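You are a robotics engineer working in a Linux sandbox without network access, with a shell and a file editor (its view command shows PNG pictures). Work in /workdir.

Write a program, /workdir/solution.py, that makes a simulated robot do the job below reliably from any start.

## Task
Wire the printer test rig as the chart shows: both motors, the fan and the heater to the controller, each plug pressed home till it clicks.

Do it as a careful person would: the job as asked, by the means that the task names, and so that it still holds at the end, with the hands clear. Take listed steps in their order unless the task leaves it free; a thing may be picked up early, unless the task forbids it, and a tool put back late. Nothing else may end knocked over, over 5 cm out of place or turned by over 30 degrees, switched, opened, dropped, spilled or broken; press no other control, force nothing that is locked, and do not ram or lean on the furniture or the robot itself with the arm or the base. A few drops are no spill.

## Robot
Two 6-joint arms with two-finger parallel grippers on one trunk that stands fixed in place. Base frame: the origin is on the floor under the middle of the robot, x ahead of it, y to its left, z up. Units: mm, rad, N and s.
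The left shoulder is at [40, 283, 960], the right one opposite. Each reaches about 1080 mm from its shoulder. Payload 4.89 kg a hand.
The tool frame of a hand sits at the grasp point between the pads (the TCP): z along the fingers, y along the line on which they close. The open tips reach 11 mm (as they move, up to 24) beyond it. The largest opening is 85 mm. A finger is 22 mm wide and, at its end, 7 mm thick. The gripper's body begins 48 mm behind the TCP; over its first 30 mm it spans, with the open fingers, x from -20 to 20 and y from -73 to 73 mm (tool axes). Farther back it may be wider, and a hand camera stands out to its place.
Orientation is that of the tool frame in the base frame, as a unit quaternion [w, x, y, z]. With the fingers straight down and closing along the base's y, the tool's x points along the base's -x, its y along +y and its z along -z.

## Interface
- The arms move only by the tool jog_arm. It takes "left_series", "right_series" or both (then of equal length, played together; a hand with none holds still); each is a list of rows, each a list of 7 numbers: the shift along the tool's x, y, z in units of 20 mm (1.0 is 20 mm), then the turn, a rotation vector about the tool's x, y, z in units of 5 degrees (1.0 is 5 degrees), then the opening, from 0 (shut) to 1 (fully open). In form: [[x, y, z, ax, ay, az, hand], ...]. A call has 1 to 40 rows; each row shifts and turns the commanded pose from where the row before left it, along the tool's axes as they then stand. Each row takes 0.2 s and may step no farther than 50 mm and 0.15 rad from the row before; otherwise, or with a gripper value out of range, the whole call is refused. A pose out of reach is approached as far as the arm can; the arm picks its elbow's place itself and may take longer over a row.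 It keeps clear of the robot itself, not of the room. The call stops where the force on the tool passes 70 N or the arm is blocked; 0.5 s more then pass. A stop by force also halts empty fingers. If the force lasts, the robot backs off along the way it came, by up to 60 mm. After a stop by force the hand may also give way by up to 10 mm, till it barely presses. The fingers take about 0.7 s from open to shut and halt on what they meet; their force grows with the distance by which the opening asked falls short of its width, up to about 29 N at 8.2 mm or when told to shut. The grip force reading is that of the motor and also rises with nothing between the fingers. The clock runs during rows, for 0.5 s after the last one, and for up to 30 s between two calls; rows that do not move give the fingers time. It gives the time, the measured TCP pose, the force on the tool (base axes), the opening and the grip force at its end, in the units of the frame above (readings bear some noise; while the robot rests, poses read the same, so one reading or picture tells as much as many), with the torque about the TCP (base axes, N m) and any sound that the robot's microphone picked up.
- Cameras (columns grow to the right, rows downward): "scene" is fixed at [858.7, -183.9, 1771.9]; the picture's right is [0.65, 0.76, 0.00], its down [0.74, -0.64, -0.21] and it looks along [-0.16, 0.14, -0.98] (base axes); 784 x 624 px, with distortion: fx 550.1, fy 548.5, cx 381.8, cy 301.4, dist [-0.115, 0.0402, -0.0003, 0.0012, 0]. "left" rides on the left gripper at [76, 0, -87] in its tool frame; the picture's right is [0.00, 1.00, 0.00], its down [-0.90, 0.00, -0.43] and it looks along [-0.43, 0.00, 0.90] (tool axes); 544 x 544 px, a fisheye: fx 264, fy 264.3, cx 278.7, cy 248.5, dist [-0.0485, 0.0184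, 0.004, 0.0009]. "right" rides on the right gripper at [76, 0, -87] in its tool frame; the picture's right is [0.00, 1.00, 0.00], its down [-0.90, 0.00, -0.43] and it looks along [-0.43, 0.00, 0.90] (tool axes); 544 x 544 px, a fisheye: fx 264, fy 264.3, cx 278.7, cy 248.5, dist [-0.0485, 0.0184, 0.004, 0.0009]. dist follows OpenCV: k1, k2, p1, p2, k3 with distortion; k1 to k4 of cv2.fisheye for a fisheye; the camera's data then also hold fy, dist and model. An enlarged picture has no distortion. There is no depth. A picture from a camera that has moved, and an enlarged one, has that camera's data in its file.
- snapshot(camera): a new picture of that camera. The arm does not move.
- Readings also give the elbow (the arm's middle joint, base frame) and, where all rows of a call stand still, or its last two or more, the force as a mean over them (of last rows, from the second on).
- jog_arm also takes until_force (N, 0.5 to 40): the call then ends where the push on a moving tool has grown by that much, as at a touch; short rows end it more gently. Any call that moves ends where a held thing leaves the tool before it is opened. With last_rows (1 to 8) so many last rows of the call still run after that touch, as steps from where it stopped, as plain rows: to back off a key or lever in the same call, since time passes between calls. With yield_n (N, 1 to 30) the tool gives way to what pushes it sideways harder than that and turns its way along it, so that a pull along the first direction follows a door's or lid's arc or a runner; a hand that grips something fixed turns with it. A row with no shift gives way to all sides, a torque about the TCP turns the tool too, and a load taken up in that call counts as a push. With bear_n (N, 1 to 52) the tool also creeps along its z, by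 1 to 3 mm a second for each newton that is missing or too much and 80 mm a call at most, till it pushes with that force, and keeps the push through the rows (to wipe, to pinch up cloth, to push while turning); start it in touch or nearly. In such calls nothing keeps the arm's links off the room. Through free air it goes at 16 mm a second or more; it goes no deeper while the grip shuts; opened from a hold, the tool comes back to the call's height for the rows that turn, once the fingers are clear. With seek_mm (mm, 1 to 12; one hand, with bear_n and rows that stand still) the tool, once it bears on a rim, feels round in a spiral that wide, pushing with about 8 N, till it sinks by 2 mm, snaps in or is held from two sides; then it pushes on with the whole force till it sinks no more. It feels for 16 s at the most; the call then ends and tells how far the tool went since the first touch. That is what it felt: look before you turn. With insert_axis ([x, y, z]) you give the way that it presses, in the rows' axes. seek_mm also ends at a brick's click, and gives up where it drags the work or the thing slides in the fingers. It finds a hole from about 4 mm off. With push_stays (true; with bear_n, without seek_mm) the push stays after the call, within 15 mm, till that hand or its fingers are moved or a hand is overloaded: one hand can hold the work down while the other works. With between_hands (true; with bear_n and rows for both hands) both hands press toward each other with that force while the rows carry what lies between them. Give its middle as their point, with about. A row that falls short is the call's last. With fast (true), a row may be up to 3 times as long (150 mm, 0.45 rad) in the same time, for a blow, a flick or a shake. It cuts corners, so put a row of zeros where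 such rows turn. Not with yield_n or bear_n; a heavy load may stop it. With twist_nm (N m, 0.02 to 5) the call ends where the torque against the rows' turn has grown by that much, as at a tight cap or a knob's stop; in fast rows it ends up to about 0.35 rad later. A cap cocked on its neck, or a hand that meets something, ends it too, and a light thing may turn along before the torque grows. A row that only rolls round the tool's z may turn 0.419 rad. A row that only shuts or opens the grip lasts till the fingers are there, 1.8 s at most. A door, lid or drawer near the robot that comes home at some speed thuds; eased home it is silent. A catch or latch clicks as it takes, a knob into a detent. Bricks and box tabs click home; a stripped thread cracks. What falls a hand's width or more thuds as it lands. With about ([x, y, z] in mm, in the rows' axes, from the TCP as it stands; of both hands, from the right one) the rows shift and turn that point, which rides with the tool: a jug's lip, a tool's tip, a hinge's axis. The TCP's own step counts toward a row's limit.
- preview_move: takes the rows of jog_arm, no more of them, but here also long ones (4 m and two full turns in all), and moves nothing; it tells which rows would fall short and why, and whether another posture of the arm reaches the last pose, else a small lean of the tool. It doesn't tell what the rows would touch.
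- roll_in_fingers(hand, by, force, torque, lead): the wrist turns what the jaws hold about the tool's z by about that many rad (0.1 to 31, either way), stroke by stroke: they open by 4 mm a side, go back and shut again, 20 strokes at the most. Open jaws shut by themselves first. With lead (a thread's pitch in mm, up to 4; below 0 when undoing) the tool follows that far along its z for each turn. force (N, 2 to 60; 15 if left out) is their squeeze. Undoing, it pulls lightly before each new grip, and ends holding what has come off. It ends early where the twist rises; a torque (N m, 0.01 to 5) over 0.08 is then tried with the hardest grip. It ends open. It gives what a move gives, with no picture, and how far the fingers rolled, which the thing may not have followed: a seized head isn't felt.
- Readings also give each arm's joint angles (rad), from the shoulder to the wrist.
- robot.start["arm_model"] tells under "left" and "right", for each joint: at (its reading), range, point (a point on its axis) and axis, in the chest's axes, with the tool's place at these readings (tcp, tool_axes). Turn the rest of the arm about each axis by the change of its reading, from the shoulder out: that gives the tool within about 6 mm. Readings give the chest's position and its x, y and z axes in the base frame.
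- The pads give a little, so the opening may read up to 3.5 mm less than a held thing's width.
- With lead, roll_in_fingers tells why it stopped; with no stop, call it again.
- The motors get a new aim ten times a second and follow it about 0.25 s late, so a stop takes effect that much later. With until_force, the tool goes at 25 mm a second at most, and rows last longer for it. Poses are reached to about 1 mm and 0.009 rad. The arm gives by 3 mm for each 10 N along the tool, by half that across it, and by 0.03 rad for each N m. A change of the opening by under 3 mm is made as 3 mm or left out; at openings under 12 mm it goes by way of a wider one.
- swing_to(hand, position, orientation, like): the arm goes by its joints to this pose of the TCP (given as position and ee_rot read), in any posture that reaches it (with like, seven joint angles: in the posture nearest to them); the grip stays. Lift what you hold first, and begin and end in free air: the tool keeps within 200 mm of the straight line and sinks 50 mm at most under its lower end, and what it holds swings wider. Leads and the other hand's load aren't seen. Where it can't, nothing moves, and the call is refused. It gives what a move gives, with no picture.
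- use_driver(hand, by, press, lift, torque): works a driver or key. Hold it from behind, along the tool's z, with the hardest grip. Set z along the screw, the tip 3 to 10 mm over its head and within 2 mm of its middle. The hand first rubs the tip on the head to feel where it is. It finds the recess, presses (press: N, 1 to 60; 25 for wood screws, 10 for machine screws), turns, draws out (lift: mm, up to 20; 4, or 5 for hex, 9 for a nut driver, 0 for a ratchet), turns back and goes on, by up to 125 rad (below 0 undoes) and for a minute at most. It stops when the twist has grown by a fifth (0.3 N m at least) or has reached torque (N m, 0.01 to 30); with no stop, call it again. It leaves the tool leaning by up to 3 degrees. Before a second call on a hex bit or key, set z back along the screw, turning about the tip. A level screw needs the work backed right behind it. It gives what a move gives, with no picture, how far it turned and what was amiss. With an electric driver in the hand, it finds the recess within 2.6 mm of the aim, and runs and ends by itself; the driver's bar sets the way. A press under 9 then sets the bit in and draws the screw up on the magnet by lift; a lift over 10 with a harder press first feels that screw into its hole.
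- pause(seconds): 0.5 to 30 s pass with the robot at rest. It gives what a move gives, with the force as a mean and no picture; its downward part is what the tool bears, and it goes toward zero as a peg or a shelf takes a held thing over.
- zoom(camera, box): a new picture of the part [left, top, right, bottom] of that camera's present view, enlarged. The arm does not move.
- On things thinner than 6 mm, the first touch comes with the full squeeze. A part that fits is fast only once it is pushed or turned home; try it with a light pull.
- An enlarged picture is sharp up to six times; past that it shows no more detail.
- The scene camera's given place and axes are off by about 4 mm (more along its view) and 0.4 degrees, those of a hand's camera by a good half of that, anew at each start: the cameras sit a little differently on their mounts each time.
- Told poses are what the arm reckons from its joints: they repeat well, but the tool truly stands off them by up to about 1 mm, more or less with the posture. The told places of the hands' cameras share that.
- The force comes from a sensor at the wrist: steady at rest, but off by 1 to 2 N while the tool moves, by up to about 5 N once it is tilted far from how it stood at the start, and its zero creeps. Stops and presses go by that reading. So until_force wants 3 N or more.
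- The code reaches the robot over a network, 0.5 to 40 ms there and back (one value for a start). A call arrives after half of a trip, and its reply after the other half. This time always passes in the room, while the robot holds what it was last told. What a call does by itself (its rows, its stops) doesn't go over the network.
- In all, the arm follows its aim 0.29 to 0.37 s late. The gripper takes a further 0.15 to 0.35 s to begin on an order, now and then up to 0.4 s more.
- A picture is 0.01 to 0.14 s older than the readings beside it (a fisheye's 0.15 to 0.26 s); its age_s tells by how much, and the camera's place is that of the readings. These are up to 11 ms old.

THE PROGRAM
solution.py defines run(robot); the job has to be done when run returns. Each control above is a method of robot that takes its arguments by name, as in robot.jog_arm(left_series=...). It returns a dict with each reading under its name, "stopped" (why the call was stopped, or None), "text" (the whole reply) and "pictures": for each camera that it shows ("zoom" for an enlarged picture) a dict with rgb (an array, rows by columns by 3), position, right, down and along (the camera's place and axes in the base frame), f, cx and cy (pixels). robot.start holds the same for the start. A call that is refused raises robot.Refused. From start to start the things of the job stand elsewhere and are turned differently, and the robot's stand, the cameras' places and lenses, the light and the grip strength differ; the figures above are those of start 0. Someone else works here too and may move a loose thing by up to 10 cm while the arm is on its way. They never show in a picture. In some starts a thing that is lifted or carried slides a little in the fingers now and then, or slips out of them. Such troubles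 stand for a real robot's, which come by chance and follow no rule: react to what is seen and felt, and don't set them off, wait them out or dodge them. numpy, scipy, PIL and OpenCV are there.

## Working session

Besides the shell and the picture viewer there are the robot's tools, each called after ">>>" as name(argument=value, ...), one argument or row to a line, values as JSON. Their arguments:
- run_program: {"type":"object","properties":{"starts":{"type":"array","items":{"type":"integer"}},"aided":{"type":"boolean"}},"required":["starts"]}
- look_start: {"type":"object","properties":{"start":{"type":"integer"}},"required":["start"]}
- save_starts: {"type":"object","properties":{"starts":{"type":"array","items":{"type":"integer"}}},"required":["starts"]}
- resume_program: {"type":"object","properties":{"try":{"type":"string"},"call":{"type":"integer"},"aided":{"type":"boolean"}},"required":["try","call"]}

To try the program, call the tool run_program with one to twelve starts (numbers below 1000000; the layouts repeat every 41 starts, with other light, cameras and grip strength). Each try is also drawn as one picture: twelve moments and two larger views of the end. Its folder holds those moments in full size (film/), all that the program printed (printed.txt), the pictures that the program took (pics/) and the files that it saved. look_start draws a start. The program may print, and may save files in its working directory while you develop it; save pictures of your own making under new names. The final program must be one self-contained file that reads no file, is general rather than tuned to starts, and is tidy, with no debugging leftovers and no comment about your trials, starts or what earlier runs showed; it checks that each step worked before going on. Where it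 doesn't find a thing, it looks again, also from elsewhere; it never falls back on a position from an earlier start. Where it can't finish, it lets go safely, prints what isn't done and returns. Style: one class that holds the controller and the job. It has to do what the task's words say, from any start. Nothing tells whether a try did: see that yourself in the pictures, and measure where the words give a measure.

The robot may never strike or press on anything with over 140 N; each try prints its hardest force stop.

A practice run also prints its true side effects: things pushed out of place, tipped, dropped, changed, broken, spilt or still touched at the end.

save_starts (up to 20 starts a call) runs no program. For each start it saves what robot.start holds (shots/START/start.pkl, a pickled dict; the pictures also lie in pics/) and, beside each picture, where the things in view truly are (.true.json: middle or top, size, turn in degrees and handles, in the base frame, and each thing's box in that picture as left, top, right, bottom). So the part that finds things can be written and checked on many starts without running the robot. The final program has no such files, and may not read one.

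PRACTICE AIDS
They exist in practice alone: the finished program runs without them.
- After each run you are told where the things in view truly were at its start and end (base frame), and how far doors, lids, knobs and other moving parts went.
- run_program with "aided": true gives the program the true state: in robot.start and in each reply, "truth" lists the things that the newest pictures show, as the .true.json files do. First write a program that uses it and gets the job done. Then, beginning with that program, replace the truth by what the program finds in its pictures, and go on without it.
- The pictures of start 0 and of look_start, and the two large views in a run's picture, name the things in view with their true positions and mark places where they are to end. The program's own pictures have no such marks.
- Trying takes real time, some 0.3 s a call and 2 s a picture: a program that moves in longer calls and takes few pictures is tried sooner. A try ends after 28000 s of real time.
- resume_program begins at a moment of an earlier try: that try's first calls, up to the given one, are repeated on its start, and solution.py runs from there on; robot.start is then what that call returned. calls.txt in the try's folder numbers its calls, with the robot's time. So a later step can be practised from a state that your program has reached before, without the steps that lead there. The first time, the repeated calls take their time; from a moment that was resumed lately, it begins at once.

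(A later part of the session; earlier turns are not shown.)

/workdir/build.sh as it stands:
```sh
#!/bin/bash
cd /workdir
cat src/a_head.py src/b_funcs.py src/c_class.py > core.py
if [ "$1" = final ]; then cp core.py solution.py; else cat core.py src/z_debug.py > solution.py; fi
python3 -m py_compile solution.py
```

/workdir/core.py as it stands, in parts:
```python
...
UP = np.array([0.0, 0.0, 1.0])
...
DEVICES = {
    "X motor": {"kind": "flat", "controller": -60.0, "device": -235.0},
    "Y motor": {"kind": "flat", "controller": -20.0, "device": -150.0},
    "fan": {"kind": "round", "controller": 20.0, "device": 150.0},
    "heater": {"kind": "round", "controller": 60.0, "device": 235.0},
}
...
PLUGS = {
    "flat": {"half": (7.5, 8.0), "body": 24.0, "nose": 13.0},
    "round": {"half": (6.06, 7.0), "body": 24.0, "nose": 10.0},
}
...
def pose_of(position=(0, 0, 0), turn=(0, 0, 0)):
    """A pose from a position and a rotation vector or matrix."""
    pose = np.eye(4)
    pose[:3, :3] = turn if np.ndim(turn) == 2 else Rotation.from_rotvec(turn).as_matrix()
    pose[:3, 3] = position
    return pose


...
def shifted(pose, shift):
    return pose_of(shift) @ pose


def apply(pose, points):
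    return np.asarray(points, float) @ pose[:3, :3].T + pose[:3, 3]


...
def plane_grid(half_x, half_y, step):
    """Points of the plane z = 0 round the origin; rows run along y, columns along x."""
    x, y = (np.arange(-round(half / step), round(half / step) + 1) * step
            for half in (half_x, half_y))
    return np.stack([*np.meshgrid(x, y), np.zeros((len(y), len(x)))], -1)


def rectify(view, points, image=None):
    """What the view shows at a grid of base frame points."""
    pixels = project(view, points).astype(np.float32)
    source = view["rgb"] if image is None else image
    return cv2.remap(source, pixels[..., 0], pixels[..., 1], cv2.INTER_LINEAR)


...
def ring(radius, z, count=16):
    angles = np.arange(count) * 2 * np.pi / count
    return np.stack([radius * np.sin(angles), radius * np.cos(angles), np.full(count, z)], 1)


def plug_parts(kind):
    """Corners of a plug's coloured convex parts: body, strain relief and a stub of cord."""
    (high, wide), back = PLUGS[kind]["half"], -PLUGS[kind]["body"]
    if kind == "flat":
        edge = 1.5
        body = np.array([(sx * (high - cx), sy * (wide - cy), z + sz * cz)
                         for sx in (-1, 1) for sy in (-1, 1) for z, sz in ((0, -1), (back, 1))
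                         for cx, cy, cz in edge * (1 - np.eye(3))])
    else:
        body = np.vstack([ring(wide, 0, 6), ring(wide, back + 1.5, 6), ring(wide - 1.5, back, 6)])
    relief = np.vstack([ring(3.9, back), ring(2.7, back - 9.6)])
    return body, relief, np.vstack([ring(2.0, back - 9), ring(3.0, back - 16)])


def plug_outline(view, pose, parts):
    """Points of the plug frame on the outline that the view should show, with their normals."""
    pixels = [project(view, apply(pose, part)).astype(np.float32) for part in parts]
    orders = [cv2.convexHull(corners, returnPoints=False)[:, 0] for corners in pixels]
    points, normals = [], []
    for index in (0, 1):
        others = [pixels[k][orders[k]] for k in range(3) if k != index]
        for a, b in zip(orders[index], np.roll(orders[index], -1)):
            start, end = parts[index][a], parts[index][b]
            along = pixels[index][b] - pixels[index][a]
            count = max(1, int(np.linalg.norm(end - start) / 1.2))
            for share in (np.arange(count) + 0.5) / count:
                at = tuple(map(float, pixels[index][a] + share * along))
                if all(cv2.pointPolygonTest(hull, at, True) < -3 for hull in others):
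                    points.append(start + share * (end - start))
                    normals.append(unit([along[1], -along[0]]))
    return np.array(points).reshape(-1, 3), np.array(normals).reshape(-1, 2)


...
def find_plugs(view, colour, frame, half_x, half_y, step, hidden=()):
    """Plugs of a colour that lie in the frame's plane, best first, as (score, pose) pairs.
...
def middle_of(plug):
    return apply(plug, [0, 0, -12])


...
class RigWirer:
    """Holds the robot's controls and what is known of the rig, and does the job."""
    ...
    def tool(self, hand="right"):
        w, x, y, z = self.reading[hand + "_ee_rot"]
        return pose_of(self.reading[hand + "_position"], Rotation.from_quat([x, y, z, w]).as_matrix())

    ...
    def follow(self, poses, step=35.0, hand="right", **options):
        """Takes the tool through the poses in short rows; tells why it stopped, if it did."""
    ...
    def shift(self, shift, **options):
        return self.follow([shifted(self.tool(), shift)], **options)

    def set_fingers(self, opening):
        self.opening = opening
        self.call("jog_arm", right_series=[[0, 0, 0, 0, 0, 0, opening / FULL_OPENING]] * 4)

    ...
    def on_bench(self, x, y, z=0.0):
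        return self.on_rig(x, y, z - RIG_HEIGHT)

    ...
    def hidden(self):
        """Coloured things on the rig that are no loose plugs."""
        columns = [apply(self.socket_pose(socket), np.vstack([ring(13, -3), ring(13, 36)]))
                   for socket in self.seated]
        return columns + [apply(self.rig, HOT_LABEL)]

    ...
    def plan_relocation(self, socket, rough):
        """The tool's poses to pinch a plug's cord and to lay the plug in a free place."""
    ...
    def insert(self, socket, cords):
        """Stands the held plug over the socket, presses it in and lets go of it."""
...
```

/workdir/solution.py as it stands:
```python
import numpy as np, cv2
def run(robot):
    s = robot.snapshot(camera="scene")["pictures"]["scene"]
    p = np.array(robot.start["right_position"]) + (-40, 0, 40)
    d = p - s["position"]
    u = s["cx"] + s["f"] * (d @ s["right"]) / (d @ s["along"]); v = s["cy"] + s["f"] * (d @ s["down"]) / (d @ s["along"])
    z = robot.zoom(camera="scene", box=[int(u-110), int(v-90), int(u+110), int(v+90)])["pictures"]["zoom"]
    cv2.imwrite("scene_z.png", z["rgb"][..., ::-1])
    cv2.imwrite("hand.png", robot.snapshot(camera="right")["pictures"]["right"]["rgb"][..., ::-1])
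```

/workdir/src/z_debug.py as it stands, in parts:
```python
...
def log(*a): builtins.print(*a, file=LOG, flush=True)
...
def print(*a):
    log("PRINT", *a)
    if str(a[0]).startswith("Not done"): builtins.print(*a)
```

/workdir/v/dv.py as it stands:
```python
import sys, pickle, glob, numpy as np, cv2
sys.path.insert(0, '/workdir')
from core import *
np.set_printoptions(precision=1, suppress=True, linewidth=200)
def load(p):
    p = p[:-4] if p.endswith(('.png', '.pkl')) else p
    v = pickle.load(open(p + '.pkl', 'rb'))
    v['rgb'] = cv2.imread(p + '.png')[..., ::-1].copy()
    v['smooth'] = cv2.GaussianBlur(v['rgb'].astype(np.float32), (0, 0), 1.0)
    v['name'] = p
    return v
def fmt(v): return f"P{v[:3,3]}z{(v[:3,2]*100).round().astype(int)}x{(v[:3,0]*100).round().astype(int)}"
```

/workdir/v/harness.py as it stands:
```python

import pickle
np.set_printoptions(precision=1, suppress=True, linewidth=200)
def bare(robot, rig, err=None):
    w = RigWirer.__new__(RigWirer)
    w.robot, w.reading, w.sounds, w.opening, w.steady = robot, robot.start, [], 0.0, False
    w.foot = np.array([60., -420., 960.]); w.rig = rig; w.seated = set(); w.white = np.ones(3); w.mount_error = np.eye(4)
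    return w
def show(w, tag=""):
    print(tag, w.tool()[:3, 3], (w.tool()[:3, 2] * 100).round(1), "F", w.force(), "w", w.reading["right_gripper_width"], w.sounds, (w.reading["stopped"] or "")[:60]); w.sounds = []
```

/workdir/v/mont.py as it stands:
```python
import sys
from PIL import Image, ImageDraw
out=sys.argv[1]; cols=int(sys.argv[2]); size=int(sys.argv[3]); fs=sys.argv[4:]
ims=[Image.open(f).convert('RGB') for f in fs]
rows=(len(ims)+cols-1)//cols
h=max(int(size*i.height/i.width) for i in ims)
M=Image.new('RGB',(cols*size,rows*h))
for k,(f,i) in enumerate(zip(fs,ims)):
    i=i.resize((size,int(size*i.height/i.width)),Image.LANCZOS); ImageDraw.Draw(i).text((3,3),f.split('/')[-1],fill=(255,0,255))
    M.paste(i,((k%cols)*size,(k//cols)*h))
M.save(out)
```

```bash
cd /workdir && f(){ awk -v n=$2 '/^> insert.*/{c++} c==n' $1/log.txt | grep -v "^> check_hold\|pic v" | cut -c1-110 | awk '/^> let_go/{exit} {print}' | grep -B3 -A0 "^< press\|truth in\|fit_held" | grep -v "^--" | head -${3:-40}; }; grep "^< plan_grasp\|^> take" runs/018_start3/log.txt | head -3 | cut -c1-250; f runs/018_start3 1 44; echo; grep "^> take" runs/019_start6/log.txt | sed -n 2p | cut -c1-250;  f runs/019_start6 2 44
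```

```text
< plan_grasp [P[292.6  72.5 766.4]z[-70  -7 -71]x[-70  -7  71],P[ 7.4  0.  33.9]z[71  0 71]x[ 71   0 -71],23.00]
> take Y motor P[263.5  69.7 747.6]z[-100  -10    0]x[  0   0 100] [P[292.6  72.5 766.4]z[-70  -7 -71]x[-70  -7  71],P[ 7.4  0.  33.9]z[71  0 71]x[ 71   0 -71],23.00] #44
< plan_grasp [P[376.9 -55.7 764.3]z[ 24 -79 -57]x[ 11 -56  82],P[ 3.7  0.  34.6]z[57  0 82]x[ 82   0 -57],28.60]
    54 t78.1 P[461.4  -9.1 878.9]z[ 71   0 -71]x[-71   0 -71] F [ 0.2 -0.6  0.6] w 16.0 30.5 
    55 t80.0 P[460.1  82.  878.3]z[ 71   0 -71]x[-71   0 -71] F [-0.1 -1.   0.3] w 16.0 30.6 
    56 t81.5 P[461.5  81.4 829.7]z[ 71  -1 -71]x[-71  -1 -71] F [-0.5 -0.7  0.8] w 16.0 30.8 
      truth in tool green plug [-0.7  0.9 26.8] 0.0 2 [481.0, 82.0, 811.0]
< fit_held [P[480.7  81.4 800.7]z[  -7    0 -100]x[-100    0    7],0.00,0.68]
    61 t87.8 P[458.1  81.2 821.3]z[ 76   0 -65]x[-65   0 -76] F [-0.3 -1.8 12. ] w 16.0 31.0 
    62 t88.9 P[457.9  81.2 821.2]z[ 77   0 -64]x[-64   0 -77] F [-0.3 -2.2 16.2] w 16.0 30.4 
    63 t90.2 P[458.1  80.7 821.4]z[ 76   0 -65]x[-65   0 -76] F [ 0.  -0.6  1.1] w 16.0 31.3 
< press False
    64 t91.1 P[458.1  80.7 823.1]z[ 76   0 -65]x[-65   0 -76] F [-0.1 -0.4  1. ] w 16.0 31.0 
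    65 t92.0 P[459.1  82.  828.8]z[ 76   0 -65]x[-65   0 -76] F [-0.1 -0.3  0.7] w 16.0 30.6 
      truth in tool green plug [ 0.3  0.1 26.6] 0.0 1 [479.0, 82.0, 811.0]
< fit_held [P[478.8  82.2 800. ]z[  -2    0 -100]x[-100    0    2],0.00,0.69]
    70 t98.0 P[460.9  81.5 821. ]z[ 78   0 -63]x[-63   0 -78] F [-1.1 -0.5 10.3] w 16.0 30.8 
    71 t99.1 P[460.8  81.3 821. ]z[ 78   0 -63]x[-63   0 -78] F [-3.6  0.4 14.4] w 16.0 31.4 
    72 t100.4 P[461.3  81.6 822.1]z[ 77   0 -64]x[-64   0 -77] F [-0.2  0.   1. ] w 16.0 31.0 
< press False
    73 t101.3 P[461.2  81.4 824.3]z[ 77   0 -64]x[-64   0 -77] F [ 0.2 -0.3  0.4] w 16.0 30.8 
    74 t102.2 P[460.3  81.3 829.3]z[ 77   0 -64]x[-64   0 -77] F [ 0.2 -0.3  1. ] w 16.0 30.8 
      truth in tool green plug [ 1.1  0.8 27.7] 0.0 0 [481.0, 82.0, 811.0]
< fit_held [P[480.9  81.4 800.9]z[   0    0 -100]x[-100    0    0],0.00,0.69]
    79 t108.3 P[456.7  81.6 821. ]z[ 78  -2 -63]x[-63   0 -78] F [-0.4 -2.2 10.5] w 16.0 30.9 
    80 t109.4 P[456.5  81.6 820.9]z[ 78  -2 -62]x[-62   0 -78] F [-0.4 -2.7 15.4] w 16.0 30.8 
    81 t110.7 P[456.8  81.7 821.2]z[ 77  -1 -64]x[-64   0 -77] F [ 0.3 -0.4  2.1] w 16.0 30.8 
< press False
    82 t111.7 P[456.8  81.6 825.1]z[ 77  -1 -64]x[-64   0 -77] F [-0.1  0.   0.7] w 16.0 31.1 
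    83 t112.6 P[458.8  81.9 829.6]z[ 78   0 -63]x[-63   0 -78] F [ 0.3 -0.3  0.5] w 16.0 30.7 
      truth in tool green plug [ 0.2  0.1 27.6] 0.0 0 [480.0, 82.0, 812.0]
< fit_held [P[479.7  82.1 801.3]z[   0    1 -100]x[-100    0    0],0.00,0.67]
    93 t124.1 P[458.7  82.4 812.3]z[ 78  -1 -62]x[-62  -1 -78] F [ 0.3 -2.7 13.9] w 16.0 30.8 
    94 t125.2 P[458.9  82.1 807.9]z[ 78  -1 -63]x[-63  -1 -78] F [ 0.9 -2.1  9.6] w 16.0 31.2  heard: snap
    95 t126.3 P[459.2  82.1 808.1]z[ 77  -1 -64]x[-64  -1 -77] F [ 1.2 -0.3  1.3] w 16.0 31.1 
< press True

> take Y motor P[384.4  -7.7 748.1]z[-96 -28   0]x[  0   0 100] [P[414.4  -2.1 766.3]z[-81 -12 -57]x[-54 -21  82],P[ 2.5  0.  35.4]z[57  0 82]x[ 82   0 -57],25.80] #73
    83 t123.3 P[638.   -8.4 882.3]z[ 58   5 -81]x[-81   3 -58] F [ 1.1 -0.8  0.6] w 16.4 30.9 
    84 t125.2 P[639.5  80.9 881. ]z[ 58   4 -81]x[-81   3 -58] F [ 1.3 -1.   0.9] w 16.4 31.5 
    85 t126.7 P[638.4  80.6 833.5]z[ 58   5 -82]x[-82   3 -57] F [ 1.3 -1.1  1. ] w 16.4 31.7 
      truth in tool green plug [-5.2 -0.6 28.6] -3.0 0 [659.0, 81.0, 813.0]
< fit_held [P[659.7  81.6 802.6]z[  -1    1 -100]x[-100    0    1],0.00,0.55]
    92 t135.2 P[638.6  81.1 820.7]z[ 59   4 -81]x[-81   3 -59] F [-0.1 -1.8 10.7] w 16.4 31.8 
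    93 t136.3 P[638.5  80.9 820.6]z[ 59   4 -81]x[-81   3 -59] F [-0.8 -2.6 16.3] w 16.4 31.8 
    94 t137.6 P[639.   80.8 820.9]z[ 58   4 -81]x[-81   3 -58] F [ 2.6 -0.6  2. ] w 16.4 31.9 
< press False
    95 t138.9 P[638.4  80.5 826.5]z[ 58   4 -81]x[-81   3 -58] F [ 1.2 -0.9  0.7] w 16.4 31.4 
    96 t139.8 P[638.4  80.7 832.5]z[ 58   4 -81]x[-81   3 -58] F [ 1.5 -0.4  0.1] w 16.4 31.2 
      truth in tool green plug [-5.7 -0.7 29.3] -2.0 1 [660.0, 81.0, 812.0]
< fit_held [P[659.8  82.  802.1]z[   0    2 -100]x[-100    0    0],0.00,0.57]
    102 t147.2 P[640.2  81.4 823.4]z[ 59   2 -81]x[-81   2 -59] F [-0.1 -2.3 12. ] w 16.4 31.8 
    103 t148.3 P[640.   81.4 823.2]z[ 59   2 -80]x[-81   2 -59] F [-0.8 -3.  15.5] w 16.4 31.6 
    104 t149.6 P[640.5  81.4 823.6]z[ 58   2 -81]x[-81   2 -58] F [ 2.  -1.   4.1] w 16.4 31.4 
< press False
    105 t150.7 P[640.6  81.3 826.3]z[ 58   2 -81]x[-81   2 -58] F [ 1.2 -0.7  1. ] w 16.4 31.2 
    106 t151.6 P[638.5  81.2 832. ]z[ 58   2 -82]x[-82   2 -58] F [ 1.5 -0.3  0.7] w 16.4 32.2 
      truth in tool green plug [-5.8 -0.7 28.8] -2.0 0 [660.0, 81.0, 812.0]
< fit_held [P[659.7  81.5 801.6]z[   0    0 -100]x[-100    0    0],0.00,0.57]
    111 t157.8 P[636.4  80.9 823.7]z[ 59   2 -81]x[-81   2 -59] F [ 0.4 -2.1  9.3] w 16.4 31.7 
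    112 t158.9 P[636.2  80.9 823.6]z[ 59   2 -81]x[-81   2 -59] F [ 0.  -2.9 12.6] w 16.4 31.2 
    113 t160.0 P[636.5  80.9 823.7]z[ 58   3 -81]x[-81   2 -58] F [ 2.2 -1.1  3.6] w 16.4 32.0 
< press False
    114 t161.1 P[636.8  80.8 826.9]z[ 58   3 -81]x[-81   2 -58] F [ 1.6 -0.7  0.5] w 16.4 31.6 
    115 t162.0 P[638.2  81.9 831.8]z[ 58   2 -82]x[-82   2 -58] F [ 1.1 -0.7  0.8] w 16.4 31.0 
      truth in tool green plug [-5.  -0.4 29.1] -2.0 0 [659.0, 82.0, 811.0]
< fit_held [P[659.6  82.6 801. ]z[  -1    0 -100]x[-100    0    1],0.00,0.60]
    127 t175.9 P[637.9  81.7 814.4]z[ 60   2 -80]x[-80   2 -60] F [ 0.6 -2.5 18.1] w 16.4 31.5 
    128 t177.0 P[638.   81.5 810. ]z[ 60   2 -80]x[-80   2 -60] F [ 2.4 -3.1 15.6] w 16.0 32.0  heard: snap
    129 t178.3 P[638.4  81.5 810.3]z[ 59   2 -81]x[-81   2 -59] F [ 4.3 -0.7  5.2] w 16.0 31.9 
< press True
```

```bash
cd /workdir && cat /tmp/t.py; awk '/^> connect.*#242/,/^> connect.*#265/' runs/019_start10/log.txt | grep "pic \|plan_rel\|measure" | cut -c1-150; awk '/^> connect.*#142/,/^> connect.*#168/' runs/019_start15/log.txt | grep "pic \|plan_rel\|measure"| cut -c1-150
```

```text
import sys; sys.path.insert(0,'/workdir/v')
from dv import *
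import time
def mk(v):
    w=RigWirer.__new__(RigWirer); w.foot=np.array([60,-420,960.]); w.other_foot=np.array([60,420,960.]); w.blocked=[]; w.opening=26
    w.rig=v['rig']; w.seated=v['seated']; w.used_spots=[]; w.colours=dict(zip(DEVICES,("red","green","blue","yellow"))); return w
for run,ids,ov,sock in (('016_start5',(23,24,25),20,('Y motor','device')),('016_start3',(55,56,57),53,('fan','device')),('016_start15',(42,43,44),39,('X motor','device'))):
    L=lambda i: load(glob.glob(f'runs/{run}/d/v{i:03d}_*.png')[0])
    V=[L(i) for i in ids]; w=mk(V[0]); w.overview=L(ov)
    rough=find_plugs(w.overview,w.colours[sock[0]],w.on_bench(-40,-110,7),470,250,1.5,w.hidden())[0][1]
    it=iter(V); w.aim=lambda *a:None; w.look=lambda *a:next(it)
    t=time.time()
    try:
        p,h,way=w.plan_relocation(sock,rough); print(fmt(rough),'\n ',fmt(p),h,[fmt(x) for x in way],w.used_spots,time.time()-t)
    except Setback as e: print(e,time.time()-t)
    pic v047_cords_on
    pic v048_fetch
> measure heater P[1024.2  166.1  748. ]z[ 99 -13   0]x[  0   0 100] #248
    pic v049_measure
< measure [{..},P[1025.5  167.3  747. ]z[ 99 -15   0]x[  0   0 100]]
> measure heater P[1018.1  122.1  748. ]z[ 98 -17   0]x[  0   0 100] #251
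    pic v050_measure
< measure [{..},P[1019.   123.9  747. ]z[ 99 -16   0]x[  0   0 100]]
> plan_relocation [heater,device] P[1024.2  166.1  748. ]z[ 99 -13   0]x[  0   0 100] #254
    pic v051_plan_relocation
    pic v052_plan_relocation
    pic v053_plan_relocation
! plan_relocation Setback('the cord of an awkward plug cannot be reached')
    pic v028_cords_on
    pic v029_fetch
    pic v030_fetch
> measure Y motor P[474.5 118.2 748. ]z[-100   -4    0]x[  0   0 100] #151
    pic v031_measure
    pic v032_measure
< measure [{..},P[469.4 113.1 770.1]z[-73  -9  68]x[68  7 73]]
> plan_relocation [Y motor,controller] P[474.5 118.2 748. ]z[-100   -4    0]x[  0   0 100] #157
    pic v033_plan_relocation
    pic v034_plan_relocation
    pic v035_plan_relocation
! plan_relocation Setback('the cord of an awkward plug cannot be reached')
```

```bash
cd /workdir && python3 v/mont.py /tmp/m.png 3 480 runs/019_start10/d/v04[8]*.png runs/019_start10/d/v05[13]*.png runs/019_start15/d/v03[134]*.png
```

```text
(no output)
```

View /tmp/m.png

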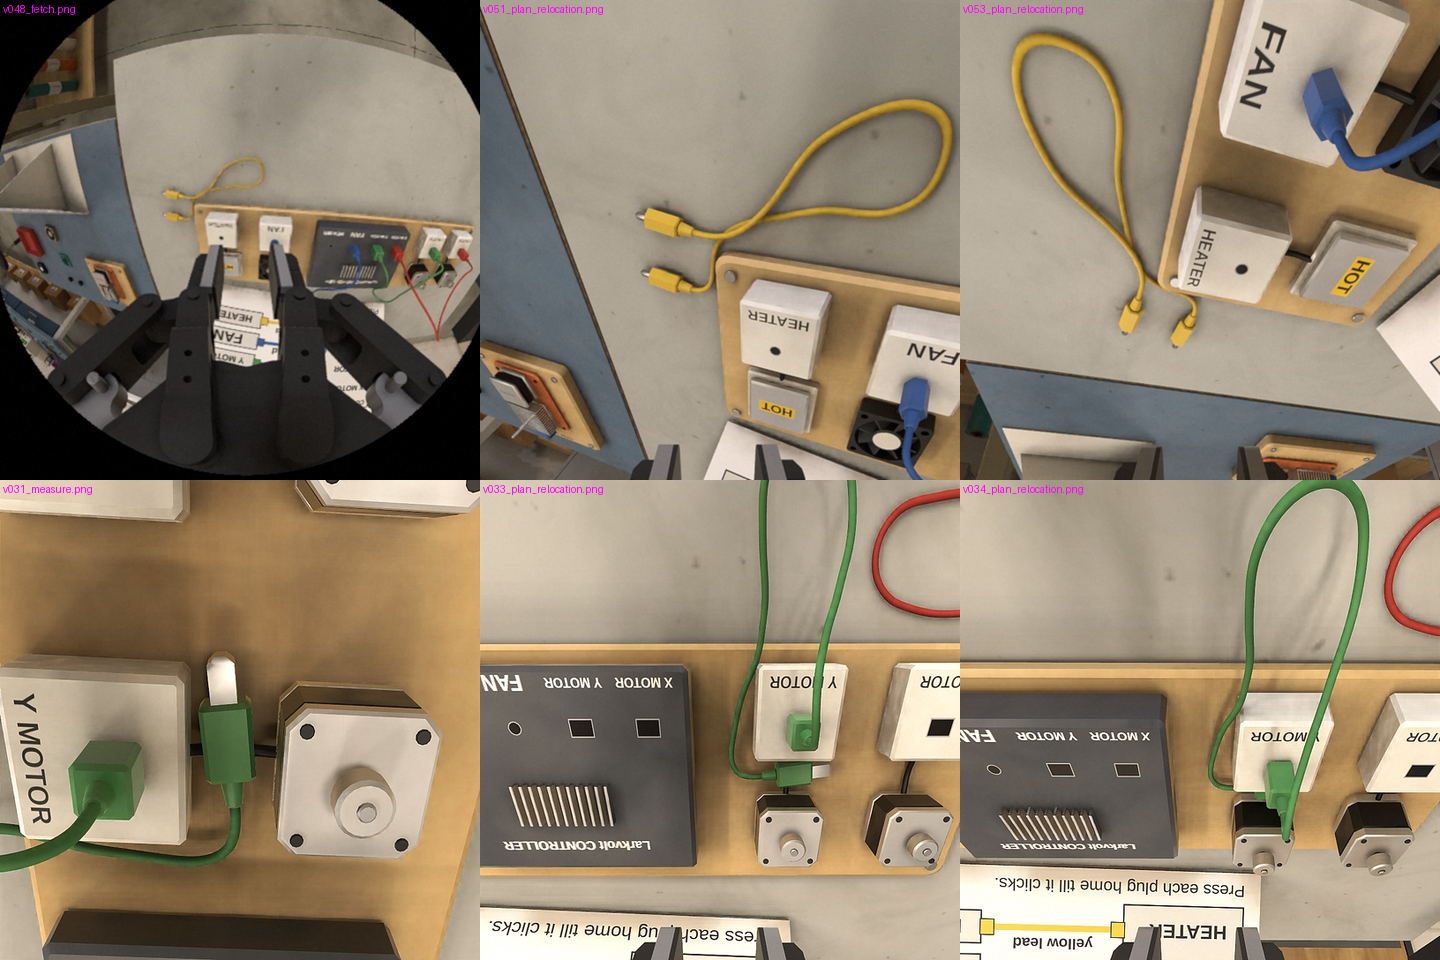

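```bash
cd /workdir && ./build.sh && cat > /tmp/t2.py <<'E'
import sys; sys.path.insert(0,'/workdir/v')
from dv import *
import time, core
def mk(v):
    w=RigWirer.__new__(RigWirer); w.foot=np.array([60,-420,960.]); w.other_foot=np.array([60,420,960.]); w.blocked=[]; w.opening=26
    w.rig=v['rig']; w.seated=v['seated']; w.used_spots=[]; w.colours=dict(zip(DEVICES,("red","green","blue","yellow"))); return w
for run,ids,ov,sock in (('019_start10',(51,52,53),48,('heater','device')),('019_start15',(33,34,35),30,('Y motor','controller'))):
    L=lambda i: load(glob.glob(f'runs/{run}/d/v{i:03d}_*.png')[0])
    V=[L(i) for i in ids]; w=mk(V[0]); w.overview=L(ov)
    rough=find_plugs(w.overview,w.colours[sock[0]],w.on_bench(-40,-110,7),470,250,1.5,w.hidden())[0][1]
    it=iter(V); w.aim=lambda *a:None; w.look=lambda *a:next(it)
    _h=cord_holds
    def ch(*a):
        r=_h(*a); print('cord',len(a[0]),'holds',len(r),[ (h[0].round(),round(h[2])) for h in r[:3]]); return r
    core.cord_holds=ch
    _r=w.reachable_tips
    def rt(*a):
        r=_r(*a)
        if r is not None: print('  reach',a[0])
        return r
    w.reachable_tips=rt
    _f=w.free_spots
    def fs(*a):
        r=list(itertools.islice(_f(*a),8)); print('  spots',len(r),a[3]); return iter(r)
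    w.free_spots=fs
    t=time.time()
    try:
        p,h,way=w.plan_relocation(sock,rough); print(fmt(rough),'\n ',fmt(p),h,[fmt(x) for x in way],w.used_spots,time.time()-t)
    except Setback as e: print(e,time.time()-t)
E
python3 /tmp/t2.py | cut -c1-250 | head -40; python3 - <<'E'
import sys; sys.path.insert(0,'/workdir/v')
from dv import *
ims=[]
for p in ('runs/019_start10/d/v048_fetch','runs/019_start5/d/v084_fetch','runs/019_start15/d/v029_fetch'):
    v=load(p); g=plane_grid(600,300,2.5)[::-1]+(0,-200,-40)
    im=rectify(v,apply(v['rig'],g)).copy()
    for y in range(-500,101,100): r=int((100-y)/2.5); cv2.line(im,(0,r),(20,r),(255,0,255)); cv2.putText(im,str(y),(22,r+4),0,0.35,(255,0,255))
    for x in range(-600,601,100): c=int((x+600)/2.5); cv2.line(im,(c,0),(c,10),(255,0,255)); cv2.putText(im,str(x),(c-10,20),0,0.3,(255,0,255))
    ims.append(im); print(v['rig'][:3,3])
cv2.imwrite('/tmp/m.png',np.hstack(ims)[...,::-1])
E
```

```text
cord 2121 holds 3 [(array([976., 161., 745.]), 45), (array([976., 162., 745.]), 45), (array([977., 165., 745.]), 41)]
the cord of an awkward plug cannot be reached 0.2927055358886719
cord 1372 holds 0 []
the cord of an awkward plug cannot be reached 0.21033453941345215
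[679.8 181.8 781. ]
[629.7 -17.8 780.7]
[630.5  81.7 781. ]
```

View /tmp/m.png

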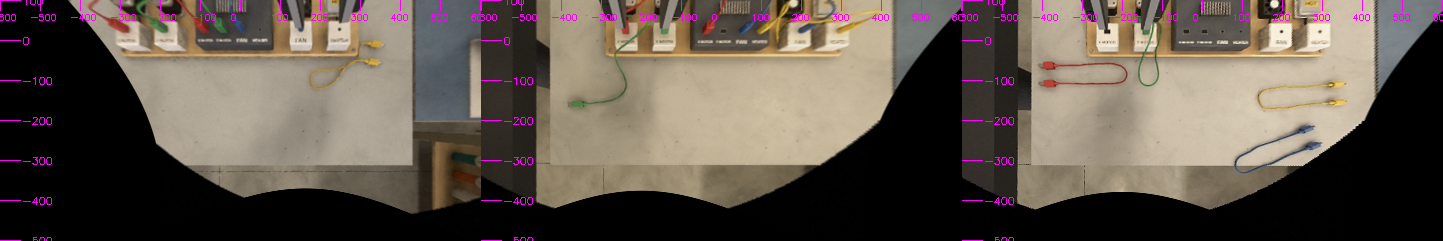

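```bash
cd /workdir && python3 - <<'E'
s=open('src/a_head.py').read()
s=s.replace('''    """Corners of a plug's coloured convex parts: body, strain relief and a stub of cord."""''','''    """Corners of a plug's convex parts: body, strain relief, a stub of cord and the nose."""''')
s=s.replace('''                         for cx, cy, cz in edge * (1 - np.eye(3))])
''','''                         for cx, cy, cz in edge * (1 - np.eye(3))])
        nose = np.array(list(itertools.product((-6, 6), (-4, 4), (0, 12))))
''')
s=s.replace('''ring(wide - 1.5, back, 6)])
''','''ring(wide - 1.5, back, 6)])
        nose = np.vstack([ring(2.85, 0), ring(2.85, 8)])
''')
s=s.replace('''    return body, relief, np.vstack([ring(2.0, back - 9), ring(3.0, back - 16)])''','''    return body, relief, np.vstack([ring(2.0, back - 9), ring(3.0, back - 16)]), nose''')
s=s.replace("for k in range(3) if k != index]","for k in range(len(parts)) if k != index]")
open('src/a_head.py','w').write(s)
E
cp core.py /tmp/core_old.py; ./build.sh
cat > v/bm_lie.py <<'E'
import sys; sys.path.insert(0,'/workdir/v'); sys.path.insert(0,'/tmp')
from dv import *
import re, core_old, os
from multiprocessing import Pool
COL=dict(zip(DEVICES,("red","green","blue","yellow")))
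items=[]
for d in sys.argv[1:]:
    L=open(d+'/log.txt').read().split('\n'); seen=set()
    for i,l in enumerate(L):
        m=re.match(r'> measure (.*) P\[([^\]]*)\]',l)
        if m:
            p=np.array(m.group(2).split(),float); key=(m.group(1),*(p/4).round())
            if key in seen: continue
            seen.add(key)
            for k in L[i+1:i+4]:
                if 'pic v' in k: items.append((d+'/d/'+k.split()[-1],m.group(1),p)); break
def one(it):
    name,dev,p=it; v=load(name); colour,kind=COL[dev],DEVICES[dev]['kind']
    tr=[t for t in pickle.load(open(name+'.truth','rb')) if t['name']==colour+' plug']
    f=find_plugs(v,colour,pose_of(p),70,70,0.8)
    if not f or not tr: return None
    rough=min((q for _,q in f),key=lambda q:np.linalg.norm(q[:3,3]-p)); z0=v['rig'][2,3]-40
    t=min(tr,key=lambda t:np.linalg.norm(t['centre']-middle_of(rough)))
    c=-10.5 if kind=='flat' else -12
    out=[]
    for fn,roll in ((core_old.fit_plug,0),(fit_plug,0),(fit_plug,1)):
        if roll and kind!='flat': continue
        g=shifted(rough,(z0+PLUGS[kind]['half'][roll]-rough[2,3])*UP)@pose_of(turn=roll*np.pi/2*UP)
        pose,m=fn([v],colour,kind,g,(8,0.2,8,0.005,0.3,0.005) if roll else (0.2,8,8,0.3,0.005,0.005))
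        e=apply(pose,(0,0,c))-t['centre']; out.append((m,e@rough[:3,2],e@rough[:3,1]))
    return name,kind,t,out
with Pool(2) as P: R=[r for r in P.map(one,items) if r]
pickle.dump(R,open('/tmp/lie.pkl','wb'))
for kind in ('flat','round'):
    A=[r for r in R if r[1]==kind]
    for k in (0,1):
        a=np.array([r[3][k] for r in A if r[3][1][0]>0.75]); print(kind,k,len(a),len(A),'mean',a.mean(0).round(2).tolist(),'sd',a.std(0).round(2).tolist())
for name,kind,t,out in R:
    if out[1][0]<=0.8 or out[-1][0]>out[1][0]: print(name[5:],kind,t['centre'],t['tilt'],t['foot_top_z'],[tuple(np.round(o,2).tolist()) for o in out])
E
python3 v/bm_lie.py runs/016_* runs/018_* runs/019_* | cut -c1-220 | head -70
```

```text
flat 0 46 91 mean [0.79, -0.93, 0.12] sd [0.05, 1.44, 0.34]
flat 1 46 91 mean [0.88, 0.08, 0.12] sd [0.05, 0.48, 0.34]
round 0 51 53 mean [0.93, -0.13, -0.01] sd [0.05, 0.55, 0.35]
round 1 51 53 mean [0.97, -0.13, -0.01] sd [0.05, 0.52, 0.35]
016_start15/d/v014_measure flat [272.0, 62.0, 747.0] 90 [740.0, 755.0] [(0.77, -3.12, 0.16), (0.79, -0.33, 0.12), (0.45, 0.07, 0.17)]
016_start15/d/v020_measure flat [428.0, -19.0, 751.0] 88 [741.0, 760.0] [(0.51, -3.44, 0.47), (0.58, -1.25, -0.55), (0.55, -0.73, -0.89)]
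016_start15/d/v033_measure flat [423.0, -37.0, 748.0] 90 [740.0, 756.0] [(0.62, -3.24, -0.41), (0.56, -0.89, 0.05), (0.92, -0.63, -0.3)]
016_start15/d/v040_measure flat [536.0, 1.0, 748.0] 90 [740.0, 756.0] [(0.59, -3.33, -0.5), (0.54, -3.36, -0.5), (0.92, -0.94, -0.39)]
016_start15/d/v047_measure flat [536.0, 1.0, 748.0] 90 [740.0, 756.0] [(0.6, -3.19, -0.16), (0.56, -3.22, -0.46), (0.92, -0.66, -0.31)]
016_start15/d/v095_measure round [674.0, -128.0, 747.0] 90 [738.0, 756.0] [(0.6, 0.56, 0.27), (0.63, 0.57, 0.27)]
016_start15/d/v121_measure flat [492.0, -11.0, 748.0] 90 [740.0, 756.0] [(0.6, -3.05, -0.2), (0.56, -0.83, 0.12), (0.92, -0.57, -0.25)]
016_start15/d/v128_measure flat [577.0, -119.0, 748.0] 89 [740.0, 757.0] [(0.57, -2.95, -0.2), (0.54, -0.85, -0.06), (0.95, -0.48, -0.42)]
016_start5/d/v021_measure flat [495.0, -111.0, 748.0] 90 [740.0, 756.0] [(0.65, -2.76, 0.18), (0.56, -3.1, 0.18), (0.91, -0.32, 0.23)]
016_start5/d/v134_measure flat [548.0, -70.0, 748.0] 90 [740.0, 756.0] [(0.68, -2.64, 0.64), (0.64, -0.32, 0.86), (0.92, -0.01, 0.55)]
018_start3/d/v060_measure round [834.0, -12.0, 746.0] 90 [740.0, 752.0] [(0.68, -0.66, -0.12), (0.73, -0.71, -0.11)]
019_start1/d/v032_measure flat [373.0, -211.0, 748.0] 90 [740.0, 756.0] [(0.7, -1.96, 0.66), (0.69, -1.95, 0.59), (0.91, 0.59, 0.58)]
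019_start1/d/v079_measure flat [363.0, -253.0, 748.0] 90 [740.0, 756.0] [(0.61, -1.59, 1.16), (0.57, -1.6, 1.16), (0.88, 1.04, 0.87)]
019_start1/d/v086_measure flat [481.0, -244.0, 748.0] 90 [740.0, 756.0] [(0.56, -2.25, 0.46), (0.61, -2.16, 0.34), (0.92, 0.22, 0.19)]
019_start1/d/v093_measure flat [562.0, -244.0, 748.0] 90 [740.0, 756.0] [(0.57, -1.96, 1.28), (0.51, -0.18, 1.32), (0.94, 0.62, 1.04)]
019_start1/d/v100_measure flat [640.0, -205.0, 748.0] 90 [740.0, 756.0] [(0.61, -3.44, 0.87), (0.61, -3.05, 0.95), (0.89, -0.79, 0.68)]
019_start1/d/v107_measure flat [678.0, -173.0, 748.0] 90 [740.0, 756.0] [(0.61, -3.4, 0.02), (0.51, -1.26, 0.26), (0.94, -0.84, 0.04)]
019_start1/d/v114_measure flat [716.0, -150.0, 748.0] 90 [740.0, 756.0] [(0.69, -2.72, -0.17), (0.57, -0.5, -0.21), (0.95, -0.06, 0.06)]
019_start1/d/v121_measure flat [718.0, -208.0, 748.0] 90 [740.0, 756.0] [(0.65, -3.36, 0.19), (0.56, -1.13, -0.16), (0.94, -0.78, 0.18)]
019_start1/d/v135_measure flat [679.0, -241.0, 748.0] 90 [740.0, 756.0] [(0.57, -2.98, 0.72), (0.54, -2.07, 0.68), (0.92, -0.32, 0.35)]
019_start1/d/v142_measure flat [757.0, -172.0, 748.0] 90 [740.0, 756.0] [(0.6, -2.99, -0.77), (0.57, -0.82, -1.01), (0.92, -0.41, -0.68)]
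019_start1/d/v149_measure flat [787.0, -150.0, 748.0] 90 [740.0, 756.0] [(0.55, -3.1, -0.74), (0.57, -0.79, -0.89), (0.95, -0.46, -0.55)]
019_start1/d/v156_measure flat [602.0, -170.0, 748.0] 90 [740.0, 756.0] [(0.66, -2.55, 0.82), (0.65, -1.69, 1.0), (0.91, -0.04, 0.91)]
019_start10/d/v019_measure flat [509.0, 21.0, 749.0] 83 [738.0, 760.0] [(0.78, -1.5, 0.35), (0.72, -1.58, 0.36), (0.92, 0.49, 0.3)]
019_start15/d/v024_measure flat [277.0, 62.0, 747.0] 90 [740.0, 755.0] [(0.76, -2.64, -0.33), (0.79, 0.25, -0.31), (0.59, 0.6, -0.42)]
019_start15/d/v031_measure flat [475.0, 114.0, 759.0] 90 [752.0, 767.0] [(0.54, -5.13, -0.98), (0.59, -4.12, -1.0), (0.55, -3.89, -1.41)]
019_start15/d/v092_measure flat [270.0, -40.0, 748.0] 90 [740.0, 756.0] [(0.6, -3.32, -0.18), (0.51, -0.71, 0.05), (0.91, -0.42, -0.32)]
019_start15/d/v131_measure flat [476.0, 116.0, 759.0] 90 [752.0, 767.0] [(0.54, -5.15, 0.73), (0.53, -4.64, 0.69), (0.52, -4.16, -0.83)]
019_start15/d/v234_measure flat [476.0, 116.0, 759.0] 90 [752.0, 767.0] [(0.56, -5.43, 0.6), (0.55, -5.01, 0.56), (0.48, -5.08, 1.03)]
019_start2/d/v019_measure flat [410.0, -67.0, 748.0] 90 [740.0, 756.0] [(0.74, -3.01, -0.05), (0.69, -2.93, -0.05), (0.79, -0.26, -0.2)]
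019_start2/d/v071_measure flat [571.0, 82.0, 792.0] 2 [768.0, 816.0] [(0.14, -64.01, -28.6), (0.0, -70.05, -29.06), (0.0, -70.05, -29.06)]
019_start2/d/v079_measure flat [693.0, 53.0, 803.0] 109 [787.0, 819.0] [(0.34, 20.84, 15.08), (0.31, 12.1, 15.02), (0.41, 11.8, 15.27)]
019_start2/d/v086_measure flat [700.0, -114.0, 751.0] 70 [736.0, 767.0] [(0.66, -0.88, -0.23), (0.62, -1.0, -0.24), (0.92, 0.87, 0.03)]
019_start5/d/v019_measure flat [388.0, -126.0, 748.0] 90 [740.0, 756.0] [(0.6, -2.77, 0.47), (0.56, -2.92, 0.51), (0.91, -0.24, 0.37)]
019_start5/d/v026_measure flat [347.0, -135.0, 748.0] 90 [740.0, 756.0] [(0.65, -2.84, 0.37), (0.61, -2.96, 0.4), (0.88, -0.16, 0.21)]
019_start5/d/v085_measure flat [274.0, -177.0, 748.0] 90 [740.0, 756.0] [(0.66, -2.02, -0.31), (0.56, -2.15, 0.01), (0.82, 0.76, -0.32)]
019_start5/d/v092_measure flat [353.0, -213.0, 748.0] 90 [740.0, 756.0] [(0.62, -2.7, 0.45), (0.59, -3.15, 0.45), (0.89, 0.01, 0.36)]
019_start5/d/v099_measure flat [390.0, -245.0, 748.0] 90 [740.0, 756.0] [(0.6, -2.36, 0.45), (0.57, -2.41, 0.48), (0.89, 0.12, 0.6)]
019_start5/d/v106_measure flat [471.0, -245.0, 748.0] 90 [740.0, 756.0] [(0.59, -2.66, 0.57), (0.62, -2.53, 0.43), (0.92, -0.04, 0.3)]
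019_start5/d/v113_measure flat [432.0, -208.0, 748.0] 90 [740.0, 756.0] [(0.57, -2.67, -0.19), (0.56, -0.6, 0.32), (0.92, -0.27, -0.07)]
019_start5/d/v120_measure flat [513.0, -211.0, 748.0] 90 [740.0, 756.0] [(0.59, -3.22, -0.13), (0.56, -3.0, -0.14), (0.92, -0.75, -0.3)]
019_start5/d/v127_measure flat [591.0, -210.0, 748.0] 90 [740.0, 756.0] [(0.57, -3.1, 0.2), (0.53, -1.28, 0.32), (0.92, -0.53, 0.09)]
019_start5/d/v141_measure flat [632.0, -173.0, 748.0] 90 [740.0, 756.0] [(0.56, -2.72, -0.01), (0.57, -0.36, -0.11), (0.95, -0.08, 0.25)]
019_start5/d/v148_measure flat [669.0, -142.0, 748.0] 90 [740.0, 756.0] [(0.57, -2.58, -0.14), (0.52, -0.25, -0.21), (0.95, 0.05, 0.07)]
019_start5/d/v155_measure flat [668.0, -209.0, 748.0] 90 [740.0, 756.0] [(0.56, -2.62, -0.22), (0.57, -0.42, -0.33), (0.94, -0.03, -0.04)]
019_start5/d/v162_measure flat [630.0, -245.0, 748.0] 90 [740.0, 756.0] [(0.58, -2.39, -0.09), (0.56, -0.1, -0.22), (0.95, 0.13, 0.14)]
019_start5/d/v169_measure flat [708.0, -174.0, 748.0] 90 [740.0, 756.0] [(0.56, -2.36, -0.6), (0.57, -0.07, -0.68), (0.95, 0.25, -0.34)]
019_start5/d/v176_measure flat [731.0, -142.0, 748.0] 90 [740.0, 756.0] [(0.56, -2.75, -0.46), (0.57, -0.38, -0.52), (0.95, -0.08, -0.19)]
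019_start6/d/v040_measure flat [627.0, -60.0, 750.0] 81 [738.0, 762.0] [(0.48, -1.49, 0.3), (0.52, -1.5, 0.29), (0.41, -0.59, 0.65)]
019_start6/d/v059_measure round [872.0, -21.0, 746.0] 90 [740.0, 752.0] [(0.78, 0.27, -0.2), (0.75, 0.31, -0.2)]
```

```bash
cd /workdir && cat core.py v/harness.py > solution.py && cat >> solution.py <<'E'
def run(robot):
    w = bare(robot, None)
    w.set_fingers(26)
    w.follow([w.tool() @ pose_of((0, 0, -45))], step=15); show(w, "back")
    for i in range(7):
        w.shift((0, -30, 0), until_force=3.5); show(w, "side")
        if i in (0, 2, 4): cv2.imwrite(f"h{i}.png", robot.snapshot(camera="right")["pictures"]["right"]["rgb"][..., ::-1])
    w.shift((0, 0, 120), until_force=3.5); show(w, "up")
E
```

```text
(no output)
```

>>> resume_program(
  try="019_start5",
  call=161,
  aided=true,
)

```text
start 5: the program ran to its end; ended at 267 s after 13 calls; force stops 0; side effects: none; picture: runs/024_start5/film.png
truly, at the start (base frame, mm): red lead middle [427.0, -252.0, 743.0]; red plug middle [316.0, -229.0, 747.0], turned -23.0 degrees; red plug middle [333.0, -189.0, 747.0], turned -14.0 degrees; green lead middle [375.0, -96.0, 743.0]; green plug middle [262.0, -96.0, 747.0], turned -18.0 degrees; green plug middle [271.0, -53.0, 747.0], turned -1.0 degrees; blue lead middle [719.0, -212.0, 742.0]; blue plug middle [823.0, -251.0, 746.0], turned 128.0 degrees; blue plug middle [831.0, -208.0, 746.0], turned 175.0 degrees; yellow lead middle [809.0, -101.0, 742.0]; yellow plug middle [908.0, -148.0, 746.0], turned -176.0 degrees; yellow plug middle [921.0, -106.0, 746.0], turned 154.0 degrees; wiring chart middle [632.0, 242.0, 873.0], turned -2.0 degrees
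truly, at the end (base frame, mm): red lead middle [427.0, -252.0, 743.0]; red plug middle [316.0, -229.0, 747.0], turned -23.0 degrees; red plug middle [333.0, -189.0, 747.0], turned -14.0 degrees; green lead middle [552.0, -29.0, 892.0]; green plug middle [610.0, -18.0, 791.0], turned 0.0 degrees; green plug middle [480.0, -18.0, 791.0], turned 0.0 degrees; blue lead middle [719.0, -212.0, 742.0]; blue plug middle [823.0, -251.0, 746.0], turned 128.0 degrees; blue plug middle [831.0, -208.0, 746.0], turned 175.0 degrees; yellow lead middle [809.0, -101.0, 742.0]; yellow plug middle [908.0, -148.0, 746.0], turned -176.0 degrees; yellow plug middle [921.0, -106.0, 746.0], turned 154.0 degrees
back [567.4 -18.5 849.3] [ 56.7   0.  -82.4] F [-0.7 -2.6 -0.5] w 25.9 [] 
side [567.2 -48.6 849.3] [ 56.7   0.  -82.4] F [-0.9 -2.1 -0.3] w 25.9 [] 
side [567.4 -78.4 849. ] [ 56.7   0.  -82.4] F [-1.  -1.9 -0.4] w 25.9 [] 
side [ 567.4 -107.9  848.7] [ 56.7   0.  -82.4] F [-1.1 -2.1  0. ] w 25.9 [] 
side [ 567.7 -138.2  848.9] [ 56.7   0.  -82.4] F [-1.3 -1.8 -0.1] w 25.9 [] 
side [ 567.4 -167.8  849.6] [ 56.7   0.  -82.4] F [-1.2 -2.6 -0.2] w 25.9 [] 
side [ 567.7 -198.5  848.6] [ 56.7   0.  -82.4] F [-1.1 -2.   0.1] w 25.9 [] 
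side [ 568.1 -227.8  849.1] [ 56.7   0.  -82.4] F [-1.  -2.2  0.2] w 25.9 [] 
up [ 567.7 -228.3  969. ] [ 56.7   0.  -82.4] F [-1.  -2.6 -0.1] w 25.9 []
```

>>> resume_program(
  try="019_start2",
  call=167,
  aided=true,
)

```text
start 2: the program ran to its end; ended at 263 s after 13 calls; force stops 0; side effects: none; picture: runs/025_start2/film.png
truly, at the start (base frame, mm): red lead middle [366.0, -177.0, 743.0]; red plug middle [261.0, -136.0, 747.0], turned -32.0 degrees; red plug middle [285.0, -99.0, 747.0], turned -24.0 degrees; green lead middle [502.0, 1.0, 743.0]; green plug middle [405.0, -52.0, 747.0], turned 19.0 degrees; green plug middle [387.0, -12.0, 747.0], turned 46.0 degrees; blue lead middle [880.0, -94.0, 742.0]; blue plug middle [971.0, -157.0, 746.0], turned 147.0 degrees; blue plug middle [989.0, -119.0, 746.0], turned -44.0 degrees; yellow lead middle [885.0, -47.0, 744.0]; yellow plug middle [998.0, -32.0, 746.0], turned 22.0 degrees; yellow plug middle [978.0, 9.0, 746.0], turned 142.0 degrees; wiring chart middle [613.0, 334.0, 873.0], turned -1.0 degrees
truly, at the end (base frame, mm): red lead middle [493.0, 112.0, 874.0]; red plug middle [570.0, 82.0, 791.0], turned 0.0 degrees; red plug middle [395.0, 82.0, 790.0], turned 0.0 degrees; green lead middle [554.0, 137.0, 814.0]; green plug middle [610.0, 82.0, 790.0], turned 180.0 degrees; green plug middle [480.0, 82.0, 791.0], turned 0.0 degrees; blue lead middle [880.0, -94.0, 742.0]; blue plug middle [971.0, -157.0, 746.0], turned 147.0 degrees; blue plug middle [989.0, -119.0, 746.0], turned -44.0 degrees; yellow lead middle [885.0, -47.0, 744.0]; yellow plug middle [998.0, -32.0, 746.0], turned 22.0 degrees; yellow plug middle [978.0, 9.0, 746.0], turned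 142.0 degrees
back [525.3  80.9 847. ] [ 59.4  -0.3 -80.4] F [-0.7  0.1  0.5] w 25.6 [] 
side [525.1  51.5 847.3] [ 59.4  -0.3 -80.4] F [-0.3  0.9  1.1] w 25.6 [] 
side [525.   21.  847.3] [ 59.4  -0.2 -80.4] F [-0.7  0.6  1. ] w 25.6 [] 
side [525.6  -8.6 847. ] [ 59.4  -0.3 -80.4] F [-1.2  0.3  1.1] w 25.6 [] 
side [524.9 -38.8 847.5] [ 59.4  -0.2 -80.4] F [-0.7  0.6  1. ] w 25.6 [] 
side [525.6 -68.8 846.8] [ 59.4  -0.2 -80.4] F [-0.5  0.8  1. ] w 25.6 [] 
side [525.6 -98.9 847.3] [ 59.4  -0.2 -80.4] F [-0.5  0.7  0.6] w 25.6 [] 
side [ 525.3 -128.8  846.4] [ 59.4  -0.3 -80.4] F [-0.3  0.   0.7] w 25.6 [] 
up [ 525.4 -128.7  966.4] [ 59.4  -0.2 -80.4] F [-0.3  0.6  1.3] w 26.0 []
```

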